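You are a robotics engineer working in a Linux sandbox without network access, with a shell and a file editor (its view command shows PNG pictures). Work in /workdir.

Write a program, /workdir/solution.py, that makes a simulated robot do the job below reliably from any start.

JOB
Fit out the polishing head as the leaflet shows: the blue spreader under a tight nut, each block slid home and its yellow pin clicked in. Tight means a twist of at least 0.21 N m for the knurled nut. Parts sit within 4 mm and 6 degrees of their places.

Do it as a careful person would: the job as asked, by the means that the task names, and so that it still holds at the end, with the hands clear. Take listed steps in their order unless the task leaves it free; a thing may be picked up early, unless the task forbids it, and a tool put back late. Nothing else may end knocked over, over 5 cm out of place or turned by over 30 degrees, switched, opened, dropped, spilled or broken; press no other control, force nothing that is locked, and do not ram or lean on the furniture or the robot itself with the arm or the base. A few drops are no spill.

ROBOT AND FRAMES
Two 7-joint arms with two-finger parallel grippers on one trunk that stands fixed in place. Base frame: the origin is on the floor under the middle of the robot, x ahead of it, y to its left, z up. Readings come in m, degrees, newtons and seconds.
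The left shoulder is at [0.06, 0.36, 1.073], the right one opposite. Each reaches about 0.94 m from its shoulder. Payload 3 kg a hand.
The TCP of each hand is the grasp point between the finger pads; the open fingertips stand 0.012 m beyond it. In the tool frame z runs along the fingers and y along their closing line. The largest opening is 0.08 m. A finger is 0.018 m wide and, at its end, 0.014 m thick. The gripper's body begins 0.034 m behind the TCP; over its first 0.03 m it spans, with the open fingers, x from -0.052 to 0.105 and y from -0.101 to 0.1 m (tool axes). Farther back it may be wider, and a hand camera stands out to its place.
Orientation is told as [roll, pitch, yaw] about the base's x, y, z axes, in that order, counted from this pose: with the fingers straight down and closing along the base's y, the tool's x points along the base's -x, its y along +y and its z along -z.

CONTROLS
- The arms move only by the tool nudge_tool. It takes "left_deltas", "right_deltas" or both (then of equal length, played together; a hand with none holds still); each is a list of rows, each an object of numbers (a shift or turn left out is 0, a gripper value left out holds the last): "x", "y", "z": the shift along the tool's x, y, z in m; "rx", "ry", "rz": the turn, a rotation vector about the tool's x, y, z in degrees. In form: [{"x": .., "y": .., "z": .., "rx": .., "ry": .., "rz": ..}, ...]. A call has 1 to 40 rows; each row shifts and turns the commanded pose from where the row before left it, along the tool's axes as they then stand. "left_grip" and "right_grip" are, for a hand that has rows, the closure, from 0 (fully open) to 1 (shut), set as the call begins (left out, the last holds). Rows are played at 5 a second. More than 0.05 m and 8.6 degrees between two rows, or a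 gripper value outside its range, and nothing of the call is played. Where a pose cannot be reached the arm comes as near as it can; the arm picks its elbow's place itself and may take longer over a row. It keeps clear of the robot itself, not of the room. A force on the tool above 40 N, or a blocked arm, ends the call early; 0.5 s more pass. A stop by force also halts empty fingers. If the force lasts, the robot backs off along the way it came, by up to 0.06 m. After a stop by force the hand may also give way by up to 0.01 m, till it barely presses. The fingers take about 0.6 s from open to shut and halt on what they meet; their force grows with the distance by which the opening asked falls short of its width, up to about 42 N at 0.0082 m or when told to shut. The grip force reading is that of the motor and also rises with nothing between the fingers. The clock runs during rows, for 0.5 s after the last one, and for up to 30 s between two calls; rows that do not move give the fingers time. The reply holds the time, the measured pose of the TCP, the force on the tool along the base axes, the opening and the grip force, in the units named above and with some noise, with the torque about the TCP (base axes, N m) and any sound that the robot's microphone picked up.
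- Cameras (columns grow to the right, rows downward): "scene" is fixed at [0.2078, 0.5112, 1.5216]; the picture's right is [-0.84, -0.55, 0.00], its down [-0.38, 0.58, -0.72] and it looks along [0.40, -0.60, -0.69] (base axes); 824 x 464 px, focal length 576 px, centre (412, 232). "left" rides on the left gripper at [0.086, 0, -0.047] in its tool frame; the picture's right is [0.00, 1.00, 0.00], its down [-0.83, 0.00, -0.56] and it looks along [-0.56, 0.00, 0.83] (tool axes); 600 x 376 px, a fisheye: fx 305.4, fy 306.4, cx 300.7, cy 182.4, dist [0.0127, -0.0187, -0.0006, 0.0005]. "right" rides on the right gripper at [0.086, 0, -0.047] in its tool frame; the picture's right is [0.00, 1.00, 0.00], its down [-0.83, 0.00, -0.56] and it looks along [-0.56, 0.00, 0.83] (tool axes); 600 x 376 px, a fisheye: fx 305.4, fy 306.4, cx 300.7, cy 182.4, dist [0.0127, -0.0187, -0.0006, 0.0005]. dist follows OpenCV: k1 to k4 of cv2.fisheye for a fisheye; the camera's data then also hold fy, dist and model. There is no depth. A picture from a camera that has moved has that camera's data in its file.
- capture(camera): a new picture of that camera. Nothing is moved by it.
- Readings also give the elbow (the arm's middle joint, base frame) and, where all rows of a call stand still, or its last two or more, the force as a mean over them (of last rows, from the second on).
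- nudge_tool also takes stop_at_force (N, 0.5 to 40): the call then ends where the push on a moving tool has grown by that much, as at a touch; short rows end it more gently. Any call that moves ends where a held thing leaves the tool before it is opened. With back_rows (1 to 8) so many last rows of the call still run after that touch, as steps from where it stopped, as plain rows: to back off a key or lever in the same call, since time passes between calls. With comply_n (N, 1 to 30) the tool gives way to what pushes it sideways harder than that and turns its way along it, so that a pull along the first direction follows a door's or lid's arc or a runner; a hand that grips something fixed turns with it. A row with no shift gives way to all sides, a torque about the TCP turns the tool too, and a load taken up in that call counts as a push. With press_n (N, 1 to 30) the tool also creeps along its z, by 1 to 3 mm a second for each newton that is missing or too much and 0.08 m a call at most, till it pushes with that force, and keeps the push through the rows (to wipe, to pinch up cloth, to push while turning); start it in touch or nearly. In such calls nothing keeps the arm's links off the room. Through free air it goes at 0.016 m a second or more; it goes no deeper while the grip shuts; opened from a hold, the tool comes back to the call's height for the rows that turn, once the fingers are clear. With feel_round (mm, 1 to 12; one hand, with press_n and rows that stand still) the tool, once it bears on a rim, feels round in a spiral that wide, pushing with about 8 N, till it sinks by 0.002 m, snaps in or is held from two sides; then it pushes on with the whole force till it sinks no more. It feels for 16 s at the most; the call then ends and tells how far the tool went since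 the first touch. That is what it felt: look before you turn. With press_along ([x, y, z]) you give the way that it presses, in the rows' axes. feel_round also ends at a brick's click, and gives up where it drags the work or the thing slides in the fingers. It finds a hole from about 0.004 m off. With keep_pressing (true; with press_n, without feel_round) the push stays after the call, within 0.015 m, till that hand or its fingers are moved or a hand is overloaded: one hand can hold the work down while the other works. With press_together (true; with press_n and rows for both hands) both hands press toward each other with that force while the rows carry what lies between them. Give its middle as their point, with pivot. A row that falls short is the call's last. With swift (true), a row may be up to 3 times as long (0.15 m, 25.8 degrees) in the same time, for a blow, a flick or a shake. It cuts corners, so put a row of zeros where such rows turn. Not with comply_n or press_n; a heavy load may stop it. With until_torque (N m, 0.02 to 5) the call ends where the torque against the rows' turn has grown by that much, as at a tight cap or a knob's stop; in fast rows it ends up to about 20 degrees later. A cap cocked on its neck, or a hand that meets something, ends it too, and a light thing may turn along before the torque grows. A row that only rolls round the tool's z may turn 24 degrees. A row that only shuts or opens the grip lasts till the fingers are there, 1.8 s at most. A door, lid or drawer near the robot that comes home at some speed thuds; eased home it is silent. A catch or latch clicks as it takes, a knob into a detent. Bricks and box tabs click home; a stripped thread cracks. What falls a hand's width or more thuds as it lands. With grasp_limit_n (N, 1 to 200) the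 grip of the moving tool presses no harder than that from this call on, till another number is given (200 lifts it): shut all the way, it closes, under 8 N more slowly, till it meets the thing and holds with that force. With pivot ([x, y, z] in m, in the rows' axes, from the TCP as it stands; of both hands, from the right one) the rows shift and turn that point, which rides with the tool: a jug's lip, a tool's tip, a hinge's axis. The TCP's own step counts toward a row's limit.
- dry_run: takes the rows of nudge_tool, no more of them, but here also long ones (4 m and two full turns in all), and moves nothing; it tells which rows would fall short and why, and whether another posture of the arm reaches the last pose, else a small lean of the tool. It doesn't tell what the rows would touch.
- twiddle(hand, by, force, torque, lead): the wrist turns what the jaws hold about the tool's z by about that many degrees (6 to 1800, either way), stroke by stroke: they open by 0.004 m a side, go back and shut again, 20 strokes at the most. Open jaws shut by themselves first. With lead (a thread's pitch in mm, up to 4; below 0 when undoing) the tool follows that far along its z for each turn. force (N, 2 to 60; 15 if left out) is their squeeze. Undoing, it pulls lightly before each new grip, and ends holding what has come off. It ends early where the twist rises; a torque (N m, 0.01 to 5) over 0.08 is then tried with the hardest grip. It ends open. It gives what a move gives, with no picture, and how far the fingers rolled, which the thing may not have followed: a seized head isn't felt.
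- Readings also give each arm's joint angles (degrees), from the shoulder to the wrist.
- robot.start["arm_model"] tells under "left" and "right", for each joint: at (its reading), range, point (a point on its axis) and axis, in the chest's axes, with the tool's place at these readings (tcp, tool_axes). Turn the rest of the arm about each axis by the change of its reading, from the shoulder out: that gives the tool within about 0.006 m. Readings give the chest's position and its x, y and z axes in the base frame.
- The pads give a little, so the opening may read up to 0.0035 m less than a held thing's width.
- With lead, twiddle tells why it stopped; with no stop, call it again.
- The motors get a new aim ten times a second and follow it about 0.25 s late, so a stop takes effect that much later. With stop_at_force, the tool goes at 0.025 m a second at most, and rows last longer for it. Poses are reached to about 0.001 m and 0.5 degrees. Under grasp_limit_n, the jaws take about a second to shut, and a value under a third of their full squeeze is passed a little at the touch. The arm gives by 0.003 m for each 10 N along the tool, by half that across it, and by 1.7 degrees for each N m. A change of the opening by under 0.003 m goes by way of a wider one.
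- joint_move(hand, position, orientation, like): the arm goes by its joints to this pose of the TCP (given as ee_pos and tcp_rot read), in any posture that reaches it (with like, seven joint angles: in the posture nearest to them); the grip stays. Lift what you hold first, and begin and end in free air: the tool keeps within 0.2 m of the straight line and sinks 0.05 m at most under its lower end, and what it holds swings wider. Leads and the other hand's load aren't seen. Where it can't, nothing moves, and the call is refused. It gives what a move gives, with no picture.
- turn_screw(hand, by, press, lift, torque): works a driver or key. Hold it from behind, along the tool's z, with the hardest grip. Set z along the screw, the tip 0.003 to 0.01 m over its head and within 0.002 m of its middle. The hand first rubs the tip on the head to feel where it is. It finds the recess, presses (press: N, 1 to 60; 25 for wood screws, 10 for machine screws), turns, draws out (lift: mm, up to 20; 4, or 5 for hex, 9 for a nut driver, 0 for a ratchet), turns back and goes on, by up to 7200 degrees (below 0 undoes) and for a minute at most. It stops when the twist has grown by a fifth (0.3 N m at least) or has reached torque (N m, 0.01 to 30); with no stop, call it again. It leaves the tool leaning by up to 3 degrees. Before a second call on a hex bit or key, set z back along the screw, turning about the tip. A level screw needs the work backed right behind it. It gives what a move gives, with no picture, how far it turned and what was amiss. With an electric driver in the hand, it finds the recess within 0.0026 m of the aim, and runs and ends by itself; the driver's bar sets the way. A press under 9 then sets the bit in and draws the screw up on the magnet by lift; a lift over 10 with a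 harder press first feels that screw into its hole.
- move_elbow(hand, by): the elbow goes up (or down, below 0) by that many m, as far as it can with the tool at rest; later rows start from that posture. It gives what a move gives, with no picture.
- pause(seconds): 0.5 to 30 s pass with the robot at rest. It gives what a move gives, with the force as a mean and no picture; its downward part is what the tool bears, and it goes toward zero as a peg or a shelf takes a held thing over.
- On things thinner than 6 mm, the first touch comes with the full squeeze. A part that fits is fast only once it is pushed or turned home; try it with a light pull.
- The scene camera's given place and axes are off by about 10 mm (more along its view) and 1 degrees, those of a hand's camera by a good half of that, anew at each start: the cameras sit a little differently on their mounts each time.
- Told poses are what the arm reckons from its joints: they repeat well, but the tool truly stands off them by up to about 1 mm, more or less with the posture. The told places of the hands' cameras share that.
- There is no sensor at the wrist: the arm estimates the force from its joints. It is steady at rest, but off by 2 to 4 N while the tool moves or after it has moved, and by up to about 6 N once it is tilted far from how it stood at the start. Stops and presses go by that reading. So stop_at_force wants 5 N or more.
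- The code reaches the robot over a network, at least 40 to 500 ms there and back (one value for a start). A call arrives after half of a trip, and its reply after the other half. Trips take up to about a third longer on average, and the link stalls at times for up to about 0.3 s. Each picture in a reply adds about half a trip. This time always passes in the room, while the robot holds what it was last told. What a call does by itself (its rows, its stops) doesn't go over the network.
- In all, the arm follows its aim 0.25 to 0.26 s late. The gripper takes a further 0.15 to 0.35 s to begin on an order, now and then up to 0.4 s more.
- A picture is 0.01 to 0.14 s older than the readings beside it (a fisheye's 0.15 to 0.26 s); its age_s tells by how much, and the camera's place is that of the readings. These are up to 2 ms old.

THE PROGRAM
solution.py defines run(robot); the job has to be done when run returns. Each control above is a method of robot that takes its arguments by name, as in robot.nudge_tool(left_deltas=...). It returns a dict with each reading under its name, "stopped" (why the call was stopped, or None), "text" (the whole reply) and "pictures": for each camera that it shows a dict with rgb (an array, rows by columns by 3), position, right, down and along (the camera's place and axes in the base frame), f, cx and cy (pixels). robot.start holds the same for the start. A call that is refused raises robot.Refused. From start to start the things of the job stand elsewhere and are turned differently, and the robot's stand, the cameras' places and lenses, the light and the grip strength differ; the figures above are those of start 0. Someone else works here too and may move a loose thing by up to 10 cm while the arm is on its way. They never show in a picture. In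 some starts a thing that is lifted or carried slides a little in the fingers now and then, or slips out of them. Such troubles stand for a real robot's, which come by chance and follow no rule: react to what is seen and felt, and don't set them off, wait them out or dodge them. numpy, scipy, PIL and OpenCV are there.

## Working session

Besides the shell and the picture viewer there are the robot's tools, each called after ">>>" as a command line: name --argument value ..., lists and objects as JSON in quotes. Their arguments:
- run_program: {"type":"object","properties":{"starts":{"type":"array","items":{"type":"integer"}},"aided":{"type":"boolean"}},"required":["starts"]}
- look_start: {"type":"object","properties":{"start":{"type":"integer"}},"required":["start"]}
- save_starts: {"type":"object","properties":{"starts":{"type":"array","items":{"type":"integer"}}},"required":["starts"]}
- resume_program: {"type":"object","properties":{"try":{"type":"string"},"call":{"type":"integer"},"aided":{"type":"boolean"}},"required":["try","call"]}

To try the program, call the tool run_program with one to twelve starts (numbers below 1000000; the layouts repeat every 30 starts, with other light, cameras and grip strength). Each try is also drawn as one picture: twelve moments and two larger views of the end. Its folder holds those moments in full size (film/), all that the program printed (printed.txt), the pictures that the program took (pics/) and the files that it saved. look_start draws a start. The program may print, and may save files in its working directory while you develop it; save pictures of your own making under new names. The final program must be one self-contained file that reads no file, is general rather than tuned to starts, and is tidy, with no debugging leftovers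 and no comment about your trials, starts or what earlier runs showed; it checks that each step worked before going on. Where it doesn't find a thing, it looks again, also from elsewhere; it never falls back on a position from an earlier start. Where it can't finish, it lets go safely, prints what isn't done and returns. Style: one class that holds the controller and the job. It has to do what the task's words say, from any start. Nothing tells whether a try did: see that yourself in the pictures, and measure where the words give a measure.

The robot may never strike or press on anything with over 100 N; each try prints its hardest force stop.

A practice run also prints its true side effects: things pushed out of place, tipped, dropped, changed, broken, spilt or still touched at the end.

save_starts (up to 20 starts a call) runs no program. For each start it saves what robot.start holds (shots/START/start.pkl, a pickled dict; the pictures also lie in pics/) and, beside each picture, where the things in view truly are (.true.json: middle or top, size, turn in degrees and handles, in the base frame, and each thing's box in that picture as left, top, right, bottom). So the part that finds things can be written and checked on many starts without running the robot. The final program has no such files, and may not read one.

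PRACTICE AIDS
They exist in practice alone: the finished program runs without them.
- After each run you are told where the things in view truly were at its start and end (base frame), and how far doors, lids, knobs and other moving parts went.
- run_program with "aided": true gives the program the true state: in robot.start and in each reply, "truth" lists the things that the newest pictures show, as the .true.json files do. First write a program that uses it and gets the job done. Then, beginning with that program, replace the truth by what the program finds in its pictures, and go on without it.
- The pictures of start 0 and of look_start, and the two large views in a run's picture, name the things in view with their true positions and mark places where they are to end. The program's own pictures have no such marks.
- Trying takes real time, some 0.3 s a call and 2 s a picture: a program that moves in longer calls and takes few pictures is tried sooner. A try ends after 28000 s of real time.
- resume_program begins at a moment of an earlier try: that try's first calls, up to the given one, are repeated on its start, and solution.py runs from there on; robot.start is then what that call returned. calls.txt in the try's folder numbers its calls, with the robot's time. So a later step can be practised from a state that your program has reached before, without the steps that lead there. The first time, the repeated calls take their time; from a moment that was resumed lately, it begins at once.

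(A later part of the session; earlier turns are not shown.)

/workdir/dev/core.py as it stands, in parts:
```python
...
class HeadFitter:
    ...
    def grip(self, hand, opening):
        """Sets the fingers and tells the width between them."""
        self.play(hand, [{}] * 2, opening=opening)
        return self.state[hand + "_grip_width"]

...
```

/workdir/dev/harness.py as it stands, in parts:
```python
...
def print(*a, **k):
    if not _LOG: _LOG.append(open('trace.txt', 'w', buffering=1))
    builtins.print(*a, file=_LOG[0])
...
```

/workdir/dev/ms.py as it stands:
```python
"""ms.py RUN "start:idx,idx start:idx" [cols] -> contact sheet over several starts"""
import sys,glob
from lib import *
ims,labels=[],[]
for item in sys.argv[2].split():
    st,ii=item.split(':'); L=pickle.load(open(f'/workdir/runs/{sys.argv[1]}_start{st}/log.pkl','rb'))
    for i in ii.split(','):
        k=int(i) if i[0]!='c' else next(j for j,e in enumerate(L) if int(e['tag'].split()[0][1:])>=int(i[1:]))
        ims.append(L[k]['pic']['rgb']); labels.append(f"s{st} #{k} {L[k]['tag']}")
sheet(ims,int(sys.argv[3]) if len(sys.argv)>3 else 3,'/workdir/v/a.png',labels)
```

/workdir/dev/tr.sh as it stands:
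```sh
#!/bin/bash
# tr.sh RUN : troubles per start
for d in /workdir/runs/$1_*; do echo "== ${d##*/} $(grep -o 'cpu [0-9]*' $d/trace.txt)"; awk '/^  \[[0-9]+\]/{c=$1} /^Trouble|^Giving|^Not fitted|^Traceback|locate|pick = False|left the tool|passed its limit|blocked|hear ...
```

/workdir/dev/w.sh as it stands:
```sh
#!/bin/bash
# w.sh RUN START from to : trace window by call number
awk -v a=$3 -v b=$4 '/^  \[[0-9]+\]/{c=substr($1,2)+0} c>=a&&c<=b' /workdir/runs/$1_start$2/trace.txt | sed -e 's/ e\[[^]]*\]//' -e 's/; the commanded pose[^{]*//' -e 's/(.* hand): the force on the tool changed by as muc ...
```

>>> run_program --starts '[120,122,124,126,127,130,133,137]' --aided true

```text
start 120: the program ran to its end; ended at 138 s after 72 calls; force stops 0; side effects: none; picture: runs/017_start120/film.png
truly, at the start (base frame, m): water spreader middle [0.583, 0.011, 0.724], turned 8.0 degrees; abrasive block middle [0.647, -0.314, 0.738], turned -108.0 degrees; abrasive block middle [0.602, -0.1, 0.738], turned 158.0 degrees; abrasive block middle [0.644, 0.259, 0.738], turned -104.0 degrees; abrasive block middle [0.68, 0.07, 0.738], turned -49.0 degrees; knurled nut middle [0.611, 0.17, 0.728], turned -10.0 degrees; locking pin middle [0.555, -0.185, 0.747], turned -98.0 degrees; locking pin middle [0.55, -0.225, 0.747], turned -98.0 degrees; locking pin middle [0.544, -0.264, 0.747], turned -98.0 degrees; locking pin middle [0.538, -0.304, 0.747], turned -98.0 degrees; pin rack middle [0.547, -0.245, 0.731], turned -98.0 degrees
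truly, at the end (base frame, m): water spreader middle [0.662, -0.087, 0.742], turned 49.0 degrees; abrasive block middle [0.647, -0.314, 0.738], turned -108.0 degrees; abrasive block middle [0.602, -0.1, 0.738], turned 158.0 degrees; abrasive block middle [0.644, 0.259, 0.738], turned -104.0 degrees; abrasive block middle [0.68, 0.07, 0.738], turned -49.0 degrees; knurled nut middle [0.611, 0.17, 0.728], turned -10.0 degrees; locking pin middle [0.555, -0.185, 0.747], turned -98.0 degrees; locking pin middle [0.55, -0.225, 0.747], turned -98.0 degrees; locking pin middle [0.544, -0.264, 0.747], turned -98.0 degrees; locking pin middle [0.538, -0.304, 0.747], turned -98.0 degrees; pin rack middle [0.547, -0.245, 0.731], turned -98.0 degrees
[]

start 122: the program ran to its end; ended at 332 s after 185 calls; force stops 0; side effects: none; picture: runs/017_start122/film.png
truly, at the start (base frame, m): water spreader middle [0.689, 0.108, 0.724], turned -23.0 degrees; abrasive block middle [0.558, 0.091, 0.738], turned 29.0 degrees; abrasive block middle [0.653, 0.353, 0.738], turned -89.0 degrees; abrasive block middle [0.552, 0.332, 0.738], turned 13.0 degrees; abrasive block middle [0.573, 0.219, 0.738], turned -20.0 degrees; knurled nut middle [0.502, 0.169, 0.728], turned -152.0 degrees; locking pin middle [0.494, -0.035, 0.747], turned -64.0 degrees; locking pin middle [0.511, -0.071, 0.747], turned -64.0 degrees; locking pin middle [0.529, -0.107, 0.747], turned -64.0 degrees; locking pin middle [0.546, -0.143, 0.747], turned -64.0 degrees; pin rack middle [0.52, -0.089, 0.731], turned -64.0 degrees; leaflet middle [0.946, -0.093, 0.853], turned -91.0 degrees; laid stone strip middle [0.755, 0.307, 0.728], turned 44.0 degrees; laid stone strip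 middle [0.758, 0.412, 0.728], turned 44.0 degrees; laid stone strip middle [0.768, 0.359, 0.728], turned -46.0 degrees; laid stone strip middle [0.779, 0.307, 0.728], turned 44.0 degrees
truly, at the end (base frame, m): water spreader middle [0.635, 0.127, 0.724], turned 127.0 degrees; abrasive block middle [0.558, 0.091, 0.738], turned 29.0 degrees; abrasive block middle [0.653, 0.353, 0.738], turned -89.0 degrees; abrasive block middle [0.552, 0.332, 0.738], turned 13.0 degrees; abrasive block middle [0.573, 0.219, 0.738], turned -20.0 degrees; knurled nut middle [0.502, 0.169, 0.728], turned -152.0 degrees; locking pin middle [0.494, -0.035, 0.747], turned -64.0 degrees; locking pin middle [0.511, -0.071, 0.747], turned -64.0 degrees; locking pin middle [0.529, -0.107, 0.747], turned -64.0 degrees; locking pin middle [0.546, -0.143, 0.747], turned -64.0 degrees; pin rack middle [0.52, -0.089, 0.731], turned -64.0 degrees
[]

start 124: the program ran to its end; ended at 419 s after 190 calls; force stops 0; side effects: none; picture: runs/017_start124/film.png
truly, at the start (base frame, m): water spreader middle [0.692, 0.045, 0.724], turned -161.0 degrees; abrasive block middle [0.593, -0.098, 0.738], turned -101.0 degrees; abrasive block middle [0.602, 0.052, 0.738], turned 31.0 degrees; abrasive block middle [0.631, 0.198, 0.738], turned 4.0 degrees; abrasive block middle [0.731, 0.336, 0.738], turned 124.0 degrees; knurled nut middle [0.732, 0.176, 0.728], turned 115.0 degrees; locking pin middle [0.681, -0.08, 0.747], turned -75.0 degrees; locking pin middle [0.692, -0.118, 0.747], turned -75.0 degrees; locking pin middle [0.702, -0.157, 0.747], turned -75.0 degrees; locking pin middle [0.713, -0.195, 0.747], turned -75.0 degrees; laid stone strip middle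 [0.855, 0.257, 0.728], turned 44.0 degrees; laid stone strip middle [0.853, 0.152, 0.728], turned 44.0 degrees; laid stone strip middle [0.866, 0.204, 0.728], turned -46.0 degrees; laid stone strip middle [0.879, 0.256, 0.728], turned 44.0 degrees; pin rack middle [0.697, -0.138, 0.731], turned -75.0 degrees; laid stone strip middle [0.868, 0.309, 0.728], turned -46.0 degrees
truly, at the end (base frame, m): water spreader middle [0.795, -0.074, 0.773], turned 45.0 degrees; abrasive block middle [0.593, -0.098, 0.738], turned -101.0 degrees; abrasive block middle [0.6, 0.052, 0.738], turned 31.0 degrees; abrasive block middle [0.631, 0.198, 0.738], turned 4.0 degrees; abrasive block middle [0.731, 0.336, 0.738], turned 124.0 degrees; knurled nut middle [0.749, 0.024, 0.734], turned -38.0 degrees; locking pin middle [0.681, -0.08, 0.747], turned -75.0 degrees; locking pin middle [0.692, -0.118, 0.747], turned -75.0 degrees; locking pin middle [0.702, -0.157, 0.747], turned -75.0 degrees; locking pin middle [0.713, -0.195, 0.747], turned -75.0 degrees
['s']

start 126: the program ran to its end; ended at 1143 s after 565 calls; force stops 0; side effects: none; picture: runs/017_start126/film.png
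truly, at the start (base frame, m): water spreader middle [0.617, -0.03, 0.724], turned -4.0 degrees; abrasive block middle [0.562, 0.208, 0.738], turned 162.0 degrees; abrasive block middle [0.516, -0.113, 0.738], turned 170.0 degrees; abrasive block middle [0.521, 0.038, 0.738], turned 36.0 degrees; abrasive block middle [0.62, 0.081, 0.738], turned -124.0 degrees; knurled nut middle [0.613, -0.302, 0.728], turned 122.0 degrees; locking pin middle [0.522, -0.208, 0.747], turned -88.0 degrees; locking pin middle [0.523, -0.248, 0.747], turned -88.0 degrees; locking pin middle [0.524, -0.288, 0.747], turned -88.0 degrees; locking pin middle [0.526, -0.328, 0.747], turned -88.0 degrees; pin rack middle [0.524, -0.268, 0.731], turned -88.0 degrees; laid stone strip middle [0.755, 0.157, 0.728], turned 44.0 degrees; laid stone strip middle [0.753, 0.052, 0.728], turned 44.0 degrees; laid stone strip middle [0.766, 0.104, 0.728], turned -46.0 degrees; laid stone strip middle [0.779, 0.156, 0.728], turned 44.0 degrees; laid stone strip middle [0.768, 0.209, 0.728], turned -46.0 degrees
truly, at the end (base frame, m): water spreader middle [0.696, -0.175, 0.773], turned -46.0 degrees; abrasive block middle [0.735, -0.216, 0.782], turned -45.0 degrees; abrasive block middle [0.736, -0.135, 0.782], turned 45.0 degrees; abrasive block middle [0.655, -0.216, 0.782], turned 45.0 degrees; abrasive block middle [0.654, -0.135, 0.782], turned -45.0 degrees; knurled nut middle [0.695, -0.175, 0.786], turned -7.0 degrees; locking pin middle [0.564, -0.206, 0.738], turned -91.0 degrees; locking pin middle [0.762, -0.109, 0.769], turned 95.0 degrees; locking pin middle [0.762, -0.242, 0.769], turned 2.0 degrees; locking pin middle [0.629, -0.109, 0.769], turned -133.0 degrees; pin rack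 middle [0.525, -0.268, 0.731], turned -88.0 degrees
['s', 'n', 'b', 'b', 'b', 'b', 'p', 'p', 'p']

start 127: the program ran to its end; ended at 146 s after 69 calls; force stops 0; side effects: none; picture: runs/017_start127/film.png
truly, at the start (base frame, m): water spreader middle [0.681, 0.012, 0.724], turned -89.0 degrees; abrasive block middle [0.58, 0.124, 0.738], turned -73.0 degrees; abrasive block middle [0.651, -0.077, 0.738], turned -66.0 degrees; abrasive block middle [0.605, 0.019, 0.738], turned 161.0 degrees; abrasive block middle [0.701, 0.099, 0.738], turned 110.0 degrees; knurled nut middle [0.796, -0.095, 0.728], turned 100.0 degrees; locking pin middle [0.577, -0.237, 0.747], turned -71.0 degrees; locking pin middle [0.59, -0.275, 0.747], turned -71.0 degrees; locking pin middle [0.603, -0.313, 0.747], turned -71.0 degrees; locking pin middle [0.615, -0.35, 0.747], turned -71.0 degrees; laid stone strip middle [0.808, 0.212, 0.728], turned 44.0 degrees; laid stone strip middle [0.818, 0.159, 0.728], turned -46.0 degrees; laid stone strip middle [0.821, 0.265, 0.728], turned -46.0 degrees; laid stone strip middle [0.831, 0.212, 0.728], turned 44.0 degrees; pin rack middle [0.596, -0.294, 0.731], turned -71.0 degrees; laid stone strip middle [0.805, 0.107, 0.728], turned 44.0 degrees
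truly, at the end (base frame, m): water spreader middle [0.767, -0.093, 0.734], turned 12.0 degrees; abrasive block middle [0.58, 0.124, 0.738], turned -73.0 degrees; abrasive block middle [0.651, -0.077, 0.738], turned -66.0 degrees; abrasive block middle [0.605, 0.019, 0.738], turned 161.0 degrees; abrasive block middle [0.701, 0.099, 0.738], turned 110.0 degrees; knurled nut middle [0.796, -0.095, 0.728], turned 100.0 degrees; locking pin middle [0.577, -0.237, 0.747], turned -71.0 degrees; locking pin middle [0.59, -0.275, 0.747], turned -71.0 degrees; locking pin middle [0.603, -0.313, 0.747], turned -71.0 degrees; locking pin middle [0.615, -0.35, 0.747], turned -71.0 degrees; pin rack middle [0.596, -0.294, 0.731], turned -71.0 degrees
[]

start 130: the program ran to its end; ended at 275 s after 138 calls; force stops 0; side effects: none; picture: runs/017_start130/film.png
truly, at the start (base frame, m): water spreader middle [0.596, 0.11, 0.724], turned 56.0 degrees; abrasive block middle [0.46, 0.023, 0.738], turned -52.0 degrees; abrasive block middle [0.446, 0.118, 0.738], turned 40.0 degrees; abrasive block middle [0.536, 0.193, 0.738], turned 99.0 degrees; abrasive block middle [0.611, 0.195, 0.738], turned -68.0 degrees; knurled nut middle [0.52, 0.302, 0.728], turned -63.0 degrees; locking pin middle [0.48, -0.068, 0.747], turned -85.0 degrees; locking pin middle [0.483, -0.107, 0.747], turned -85.0 degrees; locking pin middle [0.486, -0.147, 0.747], turned -85.0 degrees; locking pin middle [0.489, -0.187, 0.747], turned -85.0 degrees; laid stone strip middle [0.705, 0.257, 0.728], turned 44.0 degrees; pin rack middle [0.485, -0.127, 0.731], turned -85.0 degrees; laid stone strip middle [0.716, 0.204, 0.728], turned -46.0 degrees; laid stone strip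 middle [0.703, 0.152, 0.728], turned 44.0 degrees; laid stone strip middle [0.729, 0.256, 0.728], turned 44.0 degrees; laid stone strip middle [0.727, 0.151, 0.728], turned 44.0 degrees
truly, at the end (base frame, m): water spreader middle [0.652, 0.007, 0.768], turned -141.0 degrees; abrasive block middle [0.46, 0.023, 0.738], turned -52.0 degrees; abrasive block middle [0.446, 0.118, 0.738], turned 40.0 degrees; abrasive block middle [0.536, 0.193, 0.738], turned 99.0 degrees; abrasive block middle [0.611, 0.195, 0.738], turned -68.0 degrees; knurled nut middle [0.52, 0.302, 0.728], turned -63.0 degrees; locking pin middle [0.48, -0.068, 0.747], turned -85.0 degrees; locking pin middle [0.483, -0.107, 0.747], turned -85.0 degrees; locking pin middle [0.486, -0.147, 0.747], turned -85.0 degrees; locking pin middle [0.489, -0.187, 0.747], turned -85.0 degrees; pin rack middle [0.485, -0.127, 0.731], turned -85.0 degrees
[]

start 133: the program ran to its end; ended at 311 s after 128 calls; force stops 0; side effects: none; picture: runs/017_start133/film.png
truly, at the start (base frame, m): water spreader middle [0.721, 0.112, 0.724], turned -103.0 degrees; abrasive block middle [0.626, 0.045, 0.738], turned -123.0 degrees; abrasive block middle [0.607, 0.162, 0.738], turned 22.0 degrees; abrasive block middle [0.6, 0.25, 0.738], turned 108.0 degrees; abrasive block middle [0.743, 0.295, 0.738], turned 132.0 degrees; knurled nut middle [0.682, 0.373, 0.728], turned 169.0 degrees; locking pin middle [0.654, -0.053, 0.747], turned -71.0 degrees; locking pin middle [0.667, -0.091, 0.747], turned -71.0 degrees; locking pin middle [0.68, -0.129, 0.747], turned -71.0 degrees; locking pin middle [0.693, -0.167, 0.747], turned -71.0 degrees; pin rack middle [0.674,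 -0.11, 0.731], turned -71.0 degrees; laid stone strip middle [0.855, 0.307, 0.728], turned 44.0 degrees; laid stone strip middle [0.858, 0.412, 0.728], turned 44.0 degrees; laid stone strip middle [0.868, 0.359, 0.728], turned -46.0 degrees; laid stone strip middle [0.866, 0.254, 0.728], turned -46.0 degrees; laid stone strip middle [0.879, 0.306, 0.728], turned 44.0 degrees
truly, at the end (base frame, m): water spreader middle [0.708, 0.137, 0.724], turned -93.0 degrees; abrasive block middle [0.626, 0.045, 0.738], turned -123.0 degrees; abrasive block middle [0.607, 0.162, 0.738], turned 22.0 degrees; abrasive block middle [0.6, 0.25, 0.738], turned 108.0 degrees; abrasive block middle [0.743, 0.295, 0.738], turned 132.0 degrees; knurled nut middle [0.682, 0.373, 0.728], turned 169.0 degrees; locking pin middle [0.654, -0.053, 0.747], turned -71.0 degrees; locking pin middle [0.667, -0.091, 0.747], turned -71.0 degrees; locking pin middle [0.68, -0.129, 0.747], turned -71.0 degrees; locking pin middle [0.693, -0.167, 0.747], turned -71.0 degrees
[]

start 137: the program ran to its end; ended at 892 s after 492 calls; force stops 0; side effects: none; picture: runs/017_start137/film.png
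truly, at the start (base frame, m): water spreader middle [0.658, 0.093, 0.724], turned 141.0 degrees; abrasive block middle [0.41, 0.302, 0.738], turned -1.0 degrees; abrasive block middle [0.405, 0.171, 0.738], turned -17.0 degrees; abrasive block middle [0.547, 0.273, 0.738], turned -85.0 degrees; abrasive block middle [0.523, 0.18, 0.738], turned 161.0 degrees; knurled nut middle [0.45, 0.071, 0.728], turned -146.0 degrees; locking pin middle [0.411, -0.064, 0.747], turned -85.0 degrees; locking pin middle [0.415, -0.103, 0.747], turned -85.0 degrees; locking pin middle [0.419, -0.143, 0.747], turned -85.0 degrees; locking pin middle [0.422, -0.183, 0.747], turned -85.0 degrees; pin rack middle [0.417, -0.123, 0.731], turned -85.0 degrees; laid stone strip middle [0.653, 0.202, 0.728], turned 44.0 degrees; laid stone strip middle [0.666, 0.254, 0.728], turned -46.0 degrees; laid stone strip middle [0.655, 0.307, 0.728], turned 44.0 degrees; laid stone strip middle [0.677, 0.201, 0.728], turned 44.0 degrees; laid stone strip middle [0.69, 0.253, 0.728], turned -46.0 degrees
truly, at the end (base frame, m): water spreader middle [0.595, -0.026, 0.773], turned 91.0 degrees; abrasive block middle [0.635, -0.066, 0.782], turned 135.0 degrees; abrasive block middle [0.554, 0.015, 0.782], turned -45.0 degrees; abrasive block middle [0.636, 0.015, 0.782], turned -135.0 degrees; abrasive block middle [0.691, 0.137, 0.74], turned 176.0 degrees; knurled nut middle [0.595, -0.025, 0.786], turned -25.0 degrees; locking pin middle [0.411, -0.064, 0.747], turned -85.0 degrees; locking pin middle [0.415, -0.103, 0.747], turned -85.0 degrees; locking pin middle [0.419, -0.143, 0.747], turned -85.0 degrees; locking pin middle [0.422, -0.183, 0.747], turned -85.0 degrees; pin rack middle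 [0.417, -0.123, 0.731], turned -85.0 degrees; broken stone strip middle [0.633, 0.578, 0.724], turned -28.0 degrees
['s', 'n', 'b', 'b', 'b']
```

```bash
cd /workdir/dev && ./tr.sh 017 | grep -v "nudge" | cut -c1-130
```

```text
== 017_start120 cpu 8
    [53] Trouble: INJECTED drop of spreader
    [67]     locate <spreader@[ 0.6691 -0.0915  0.7374] y131.7 t25 s0.72>
    [70] < pick = False
    [70] Giving up: no spreader could be found and brought to its place
    [72] Not fitted: 1 x spreader, 1 x nut, 4 x block, 4 x pin
== 017_start122 cpu 22
    [55] Trouble: INJECTED drop of spreader
    [72]     locate <spreader@[6.888e-01 1.000e-04 7.726e-01] y-17.4 t0 s0.85>
    [75] Trouble: the spreader lies upside down
    [80] Trouble: the spreader lies upside down
    [85] Trouble: the spreader lies upside down
    [90] Trouble: the spreader lies upside down
    [95] Trouble: the spreader lies upside down
    [110]     locate <pin@[ 0.5113 -0.0721  0.7286] y0.0 t0 s0.92>
    [113] Trouble: the spreader lies upside down
    [118] Trouble: the spreader lies upside down
    [168]     locate <spreader@[0.6356 0.1257 0.7196] y-18.0 t0 s0.87>
    [171] Trouble: the spreader lies upside down
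    [176] Trouble: the spreader lies upside down
    [181] Trouble: the spreader lies upside down
    [183] Giving up: the spreader could not be fitted
    [185] Not fitted: 1 x spreader, 1 x nut, 4 x block, 4 x pin
== 017_start124 cpu 21
    [53] Trouble: INJECTED drop of spreader
    [67]     locate <spreader@[ 0.7525 -0.0111  0.7727] y-18.7 t0 s0.86>
    [102]     locate <spreader@[0.6966 0.0873 0.7197] y-9.7 t0 s0.93>
    [173] Trouble: INJECTED drop of nut
    [188]     locate <nut@[0.743  0.0177 0.7347] y50.6 t90 s0.88>
    [188] Giving up: no nut could be found and brought to its place
    [190] Not fitted: 1 x nut, 4 x block, 4 x pin
== 017_start126 cpu 72
    [54] Trouble: INJECTED drop of spreader
    [68]     locate <spreader@[ 0.6706 -0.1585  0.772 ] y-26.2 t0 s0.83>
    [101]     locate <spreader@[ 0.5975 -0.037   0.719 ] y-1.5 t0 s0.94>
    [137] Trouble: INJECTED drop of nut
    [151]     locate <nut@[ 0.5978 -0.3202  0.719 ] y0.0 t0 s0.96>
    [164] STOP:stopped in row 7 (right hand): the held thing left the tool; the commanded pose is now the measured one 
    [164] Trouble: the right arm was stopped: stopped in row 7 (right hand): the held thing left the tool; the commanded pose is n
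    [178]     locate <nut@[ 0.6016 -0.3413  0.719 ] y0.0 t0 s0.96>
    [296] Trouble: INJECTED drop of block
    [310]     locate <block@[ 0.6482 -0.04    0.719 ] y133.0 t0 s0.96>
    [327] Trouble: INJECTED drop of block
    [341]     locate <block@[ 0.7022 -0.0221  0.719 ] y140.1 t0 s0.93>
    [344] < pick = False
    [356]     locate <block@[ 0.5068 -0.0156  0.719 ] y-1.5 t0 s0.96>
    [365]     locate <block@[ 0.6493 -0.0384  0.719 ] y133.7 t0 s0.91>
    [480] Trouble: INJECTED drop of pin
    [494]     locate <pin@[ 0.5663 -0.2076  0.755 ] y0.0 t180 s0.72>
    [563] Giving up: no pin could be found and brought to its place
    [565] Not fitted: 1 x pin
== 017_start127 cpu 8
    [53] Trouble: INJECTED drop of spreader
    [67]     locate <spreader@[ 0.7694 -0.0931  0.7292] y173.7 t25 s0.91>
    [67] Giving up: no spreader could be found and brought to its place
    [69] Not fitted: 1 x spreader, 1 x nut, 4 x block, 4 x pin
== 017_start130 cpu 15
    [53] Trouble: INJECTED drop of spreader
    [70]     locate <spreader@[0.6516 0.0082 0.769 ] y-26.4 t0 s0.88>
    [73] Trouble: the spreader lies upside down
    [80] Trouble: the spreader lies upside down
    [85] Trouble: the spreader lies upside down
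    [90] Trouble: the spreader lies upside down
    [100] Trouble: the spreader lies upside down
    [105] Trouble: the spreader lies upside down
    [110] Trouble: the spreader lies upside down
    [117] Trouble: the spreader lies upside down
    [122] Trouble: the spreader lies upside down
    [129] Trouble: the spreader lies upside down
    [134] Trouble: the spreader lies upside down
    [136] Giving up: the spreader could not be fitted
    [138] Not fitted: 1 x spreader, 1 x nut, 4 x block, 4 x pin
== 017_start133 cpu 13
    [51] Trouble: INJECTED drop of spreader
    [65]     locate <spreader@[0.7073 0.1371 0.719 ] y-12.8 t0 s0.86>
    [68] Trouble: the spreader lies upside down
    [73] Trouble: the spreader lies upside down
    [78] Trouble: the spreader lies upside down
    [84] Trouble: the spreader lies upside down
    [90] Trouble: the spreader lies upside down
    [97] Trouble: the spreader lies upside down
    [104] Trouble: the spreader lies upside down
    [109] Trouble: the spreader lies upside down
    [114] Trouble: the spreader lies upside down
    [119] Trouble: the spreader lies upside down
    [124] Trouble: the spreader lies upside down
    [126] Giving up: the spreader could not be fitted
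    [128] Not fitted: 1 x spreader, 1 x nut, 4 x block, 4 x pin
== 017_start137 cpu 57
    [51] Trouble: INJECTED drop of spreader
    [65]     locate <spreader@[0.6423 0.0591 0.7637] y-15.1 t0 s0.92>
    [98]     locate <spreader@[0.4156 0.0131 0.7197] y-0.2 t0 s0.94>
    [134] STOP:stopped in row 10 (left hand): the held thing left the tool; the commanded pose is now the measured one {'heard': '
    [134] Trouble: the left arm was stopped: stopped in row 10 (left hand): the held thing left the tool; the commanded pose is no
    [149]     locate <pin@[ 0.411  -0.0642  0.7287] y0.0 t0 s0.89>
    [160]     locate <nut@[0.486  0.0445 0.7197] y0.0 t0 s0.97>
    [258] Trouble: INJECTED drop of block
    [272]     locate <block@[0.6899 0.1172 0.7441] y445.9 t103 s0.84>
    [287] Trouble: INJECTED drop of block
    [301]     locate <block@[0.6086 0.1397 0.7197] y65.4 t0 s0.90>
    [331] Trouble: the block did not slide home
    [355]     locate <block@[0.6105 0.1405 0.7197] y65.0 t0 s0.90>
    [387] Trouble: the block did not slide home
    [414]     locate <block@[0.6102 0.1412 0.7197] y65.3 t0 s0.90>
    [490] Giving up: no block could be found and brought to its place
    [492] Not fitted: 1 x block, 4 x pin
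```

```bash
cd /workdir/dev && python3 ms.py 017 "120:c64,c70 127:c64 124:c182,c185 126:c491 137:c272,c322,c331 137:c387,c460,c480" 3; ./w.sh 017 137 301 334 200 | grep -v pause
```

```text
  [301] pic#60 left
    locate <block@[0.6086 0.1397 0.7197] y65.4 t0 s0.90>
> pick <block@[0.6086 0.1397 0.7197] y65 t0 left lean0 off[0.    0.    0.029] turnNone way0 sw0.000 w0.034 cost4 yaws 65>-135 seat [0.6345 0.0149 0.7637] t0.0 final=True>
  [302] l {9 grip: 0.425} t552.2 [0.6086 0.1393 0.7984] [-0.2 -0.2 65.5] F[-0.2 -1.2 0.0] Tz-0.03 w0.0459 q[-7 37 29 116 -31 34 108]  
  [304] pic#61 left
    measure <block@[0.6097 0.1425 0.7197] y64.0 t0 s0.73>
  [305] l {2} t554.9 [0.6097 0.1427 0.7837] [0.2 0.0 64.0] F[1.3 -2.9 -0.9] Tz-0.01 w0.0459 q[-7 39 28 115 -32 34 107]  
  [306] l {8 stop_at_force: 7.0} t557.1 [0.6097 0.1423 0.7509] [0.2 0.0 64.0] F[0.9 -1.5 -1.8] Tz0.09 w0.0459 q[-3 42 23 114 -32 30 107]  
  [308] pic#62 left
    measure <block@[0.6092 0.1407 0.7228] y63.0 t0 s0.58>
  [309] l {2 stop_at_force: 10.0} t559.5 [0.6094 0.1411 0.7517] [0.2 0.0 64.0] F[-1.4 -3.0 0.0] Tz-0.04 w0.0459 q[-3 42 24 114 -32 30 107]  
  [310] l {2 grip: 1.0} t561.4 [0.609 0.1409 0.7517] [0.2 0.0 64.0] F[-1.6 -2.4 0.6] Tz0.03 w0.0343 q[-3 42 23 114 -32 30 107]  
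  [312] pic#63 left
    sag 0.0007
  [313] l {7} t564.8 [0.6087 0.1411 0.7748] [0.2 0.0 64.0] F[-1.7 -2.0 -2.2] Tz-0.12 w0.0343 q[-4 39 25 115 -30 32 106]  
< pick = True
> fit_block <block@[0.6092 0.1407 0.7228] y63 t0 left lean0 off[0.    0.    0.029] turnNone way0 sw0.000 w0.034 cost4 yaws 64>-135 seat [0.6345 0.0149 0.7637] t0.0 final=True>
  [314] l {34} t572.2 [0.6637 0.044 0.8177] [0.3 0.1 -134.2] F[1.2 -1.2 -1.6] Tz-0.12 w0.0338 q[-16 61 55 92 -57 58 -77]  
  [316] pic#64 left
    sag 0.0004
  [317] l {4 stop_at_force: 10.0} t575.0 [0.6637 0.0427 0.8047] [0.4 0.1 -134.7] F[-0.5 -2.2 -1.4] Tz0.03 w0.0338 q[-15 62 54 91 -58 58 -77]  
< bring = ([0.6642 0.0423 0.7926] -134.7279 0.0000)
  [318] l {7 stop_at_force: 6.0} t577.0 [0.6641 0.0423 0.7941] [0.4 0.1 -134.7] F[0.6 -0.6 0.2] Tz0.15 w0.0338 q[-14 63 53 91 -58 57 -77] STOP:row 7 force
  [319] l {2 grip: 0.525} t578.2 [0.6641 0.0423 0.7941] [0.3 0.1 -134.7] F[0.5 -0.5 -0.2] Tz0.08 w0.0378 q[-14 63 53 91 -58 57 -77]  
  [320] l {2 grip: 1.0} t579.6 [0.6641 0.0424 0.794] [0.3 0.1 -134.7] F[0.2 -0.3 -0.2] Tz0.04 w0.0338 q[-14 63 53 91 -58 57 -77]  
  [321] l {17 stop_at_force: 14.0} t583.7 [0.6387 0.0168 0.7946] [0.2 0.8 -134.9] F[0.8 1.0 -0.1] Tz-0.12 w0.0338 q[-12 61 53 94 -58 56 -73] STOP:row 17 force
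  [322] l {3 stop_at_force: 20.0} t584.9 [0.641 0.0202 0.7945] [-0.3 0.0 -134.5] F[-0.2 -2.3 0.1] Tz0.04 w0.0338 q[-12 62 53 93 -58 56 -74]  
  [323] l {2 grip: 0.525} t586.6 [0.6409 0.0201 0.7945] [-0.3 0.0 -134.5] F[-1.0 -2.3 -0.2] Tz0.09 w0.0378 q[-12 62 53 93 -58 56 -74]  
  [324] l {2 grip: 1.0} t587.8 [0.641 0.0201 0.7944] [-0.3 0.0 -134.5] F[-0.9 -2.6 -1.4] Tz0.07 w0.0338 q[-12 62 53 93 -58 56 -74]  
  [325] l {6 stop_at_force: 20.0} t589.6 [0.6383 0.0171 0.795] [-0.1 0.8 -134.6] F[11.5 14.0 2.3] Tz-0.34 w0.0338 q[-12 61 52 93 -58 56 -73]  
  [326] l {3 stop_at_force: 20.0} t590.9 [0.6385 0.0171 0.7948] [0.0 0.1 -134.7] F[6.1 9.6 0.7] Tz-0.21 w0.0338 q[-12 61 53 93 -58 56 -74]  
  [327] l {2 grip: 0.525} t593.1 [0.6386 0.0171 0.7948] [0.0 0.1 -134.7] F[-0.2 -2.3 -2.2] Tz-0.15 w0.0378 q[-12 61 53 93 -58 56 -74]  
  [328] l {2 grip: 1.0} t594.5 [0.6387 0.0171 0.7948] [0.0 0.1 -134.7] F[-0.4 -2.1 -1.7] Tz-0.13 w0.0338 q[-12 61 53 93 -58 56 -74]  
  [329] l {5 stop_at_force: 26.0} t596.2 [0.6382 0.0166 0.7954] [0.3 0.4 -134.6] F[0.7 0.2 1.6] Tz-0.18 w0.0338 q[-12 61 52 94 -57 55 -73] STOP:row 5 force
  [330] l {3 stop_at_force: 20.0} t597.5 [0.6398 0.0188 0.7956] [0.0 0.0 -134.7] F[0.6 -1.4 1.1] Tz-0.04 w0.0338 q[-12 61 52 93 -57 56 -74]  
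  [331] l {13 stop_at_force: 30.0} t600.7 [0.6649 0.0414 0.7954] [0.1 -0.1 -134.6] F[-0.1 -3.2 1.3] Tz0.02 w0.0338 q[-13 62 52 90 -56 56 -78]  
! fit_block: RuntimeError('the block did not slide home')
Trouble: the block did not slide home
> recover <block@[0.6092 0.1407 0.7228] y63 t0 left lean0 off[0.    0.    0.029] turnNone way0 sw0.000 w0.034 cost4 yaws 64>-135 seat [0.6345 0.0149 0.7637] t0.0 final=True>
  [332] l {3} t601.9 [0.6647 0.0409 0.8156] [0.0 0.0 -134.6] F[0.6 -1.4 -1.8] Tz-0.06 w0.0338 q[-14 60 53 91 -55 58 -78]  
> set_down <block@[0.6092 0.1407 0.7228] y63 t0 left lean0 off[0.    0.    0.029] turnNone way0 sw0.000 w0.034 cost4 yaws 64>-135 seat [0.6345 0.0149 0.7637] t0.0 final=True>
  [333] l {34} t609.4 [0.6092 0.1406 0.7798] [0.0 -0.2 63.5] F[-0.1 -1.2 -0.9] Tz0.03 w0.0338 q[-3 38 24 116 -28 32 104]  
```

View /workdir/v/a.png

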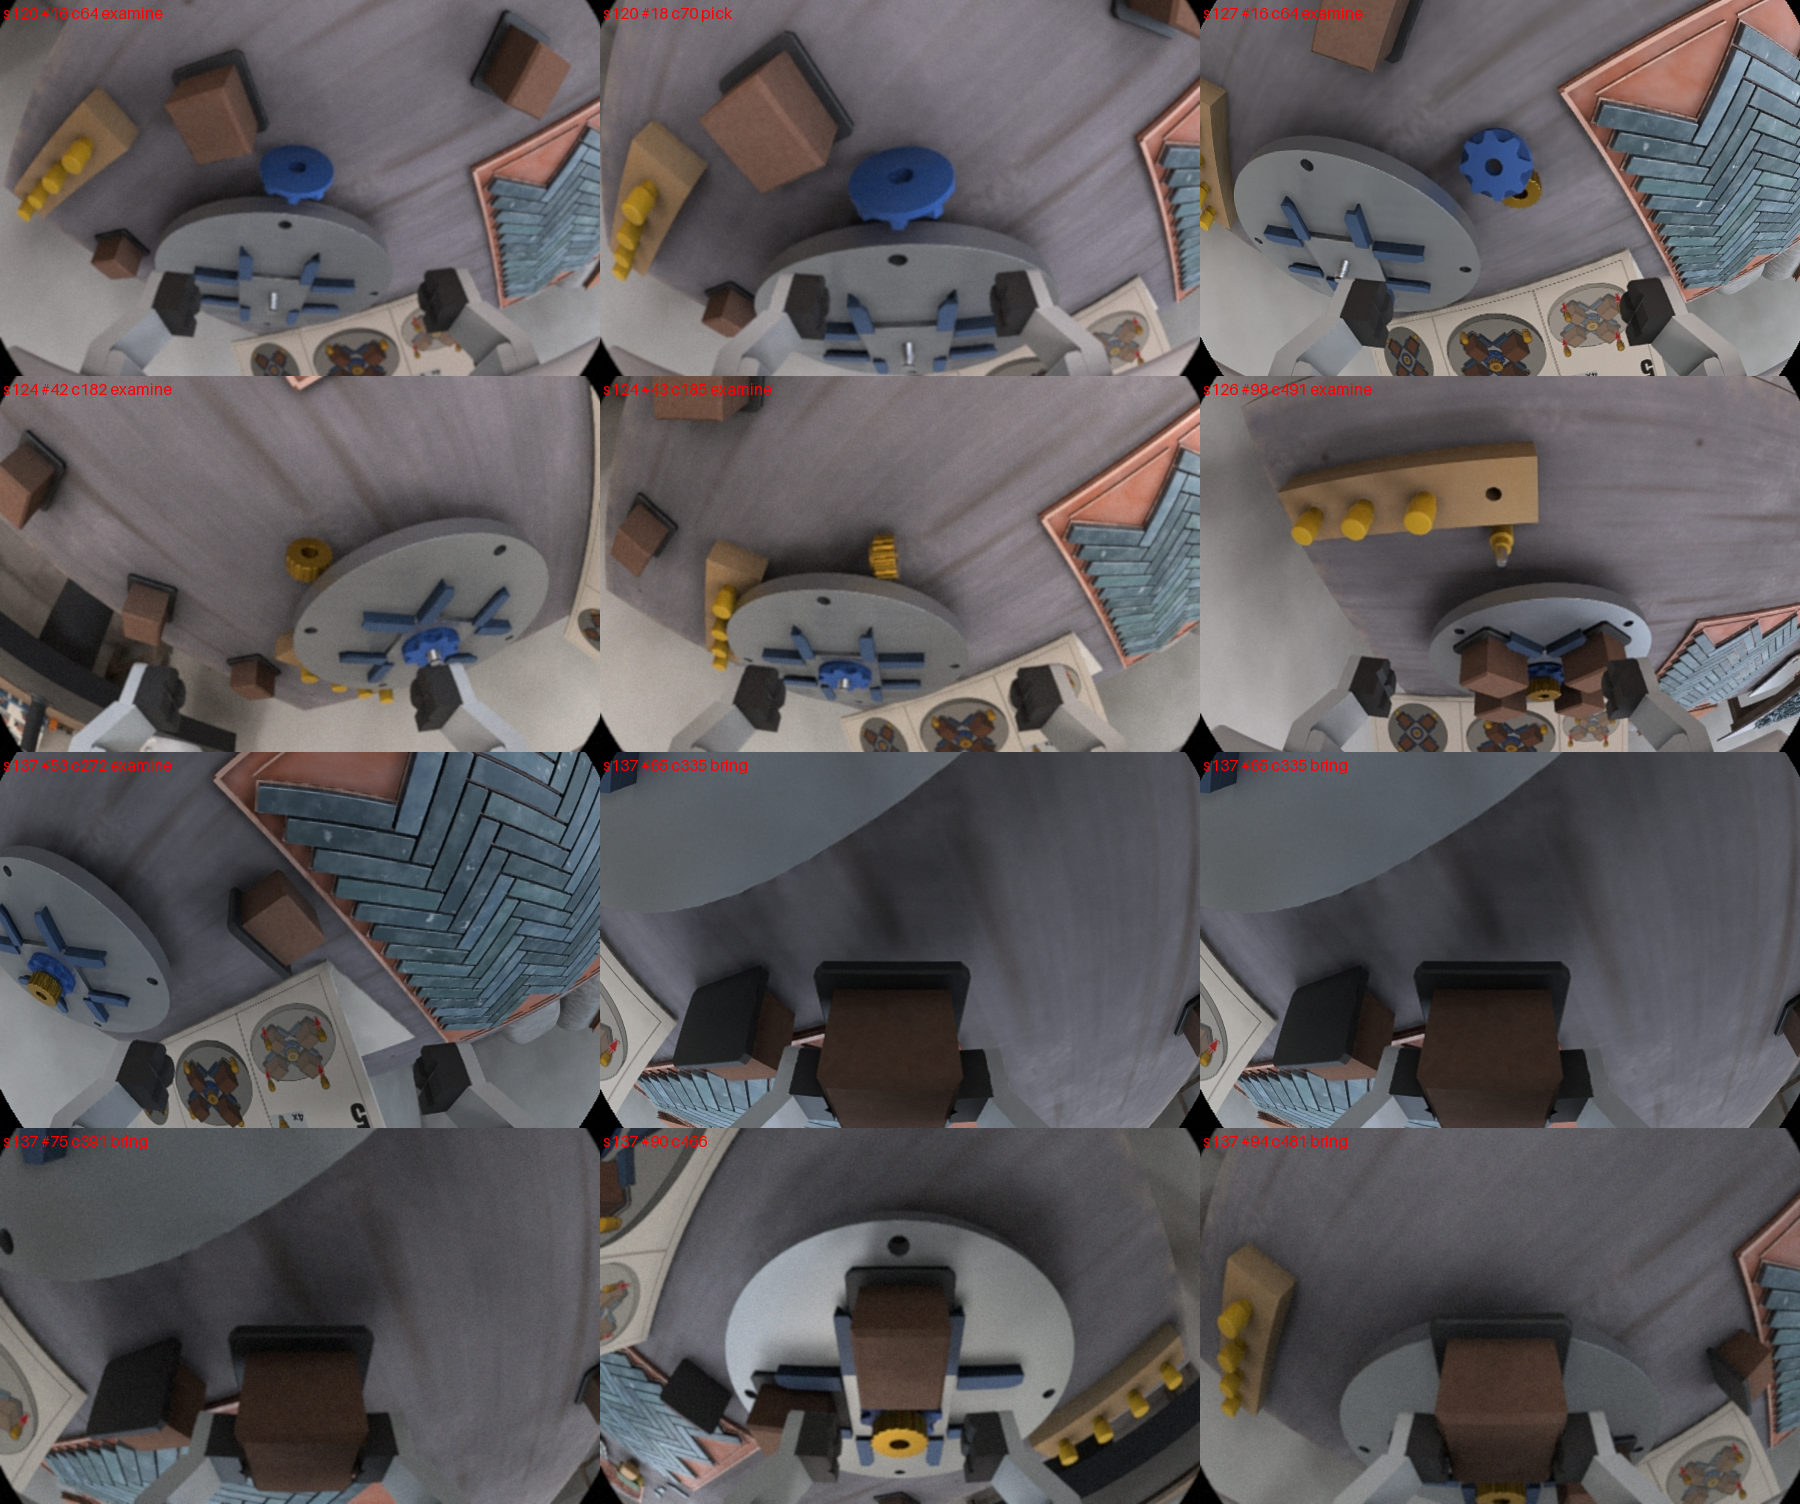

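```bash
cd /workdir/dev && cat > t36.py <<'EOF'
import glob,re,sys,numpy as np
for d in sorted(sum((glob.glob(f'/workdir/runs/{p}_*') for p in sys.argv[1:]),[])):
    L=open(d+'/trace.txt').read().split('\n'); name=None; grip=None
    h=re.search(r'head \[([^\]]*)\]',L[-2]); head=np.array(h[1].split(),float) if h else None
    for l in L:
        m=re.match(r'> pick <(\w+)',l)
        if m: name=m[1]; grip=None
        m=re.search(r'\] nudge (\w) \{(.*?)\} t([\d.]+) \[([^\]]*)\]',l)
        if m:
            t=float(m[3]); p=np.array(m[4].split(','),float)
            if 'grip: 1.0' in m[2] and grip is None: grip=(t,p)
            if 'left the tool' in l and grip:
                print(d.split('/')[-1],name,f'dt {t-grip[0]:.1f} rise {p[2]-grip[1][2]:.3f} moved {np.hypot(*(p-grip[1])[:2]):.3f} from head {np.hypot(*(p-head)[:2]):.3f} (pick {np.hypot(*(grip[1]-head)[:2]):.3f})',re.search(r'row \d+',l)[0],m[2])
EOF
python3 t36.py 013 014 015 016 017
```

```text
013_start0 spreader dt 19.5 rise 0.049 moved 0.001 from head 0.248 (pick 0.247) row 10 deltas: 10
013_start18 block dt 4.3 rise 0.100 moved 0.018 from head 0.149 (pick 0.163) row 7 deltas: 34
013_start18 block dt 5.5 rise 0.101 moved 0.292 from head 0.007 (pick 0.298) row 13 deltas: 16
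013_start3 block dt 4.9 rise 0.099 moved 0.082 from head 0.267 (pick 0.345) row 10 deltas: 28
014_start31 spreader dt 10.3 rise 0.015 moved 0.141 from head 0.285 (pick 0.365) row 2 deltas: 2
014_start31 nut dt 6.8 rise 0.033 moved 0.252 from head 0.268 (pick 0.396) row 12 deltas: 12
014_start34 block dt 5.2 rise 0.023 moved 0.000 from head 0.230 (pick 0.230) row 7 deltas: 7
014_start47 pin dt 9.9 rise 0.089 moved 0.181 from head 0.036 (pick 0.188) row 24 deltas: 34
014_start54 block dt 7.7 rise 0.100 moved 0.089 from head 0.149 (pick 0.233) row 15 deltas: 22
014_start69 nut dt 7.1 rise 0.115 moved 0.116 from head 0.180 (pick 0.137) row 16 deltas: 36
014_start69 nut dt 5.4 rise 0.115 moved 0.021 from head 0.127 (pick 0.147) row 7 deltas: 23
016_start107 pin dt 7.5 rise 0.091 moved 0.128 from head 0.124 (pick 0.234) row 15 deltas: 15
017_start126 nut dt 6.0 rise 0.113 moved 0.018 from head 0.157 (pick 0.175) row 7 deltas: 29
017_start137 nut dt 6.3 rise 0.118 moved 0.073 from head 0.100 (pick 0.173) row 10 deltas: 10
```

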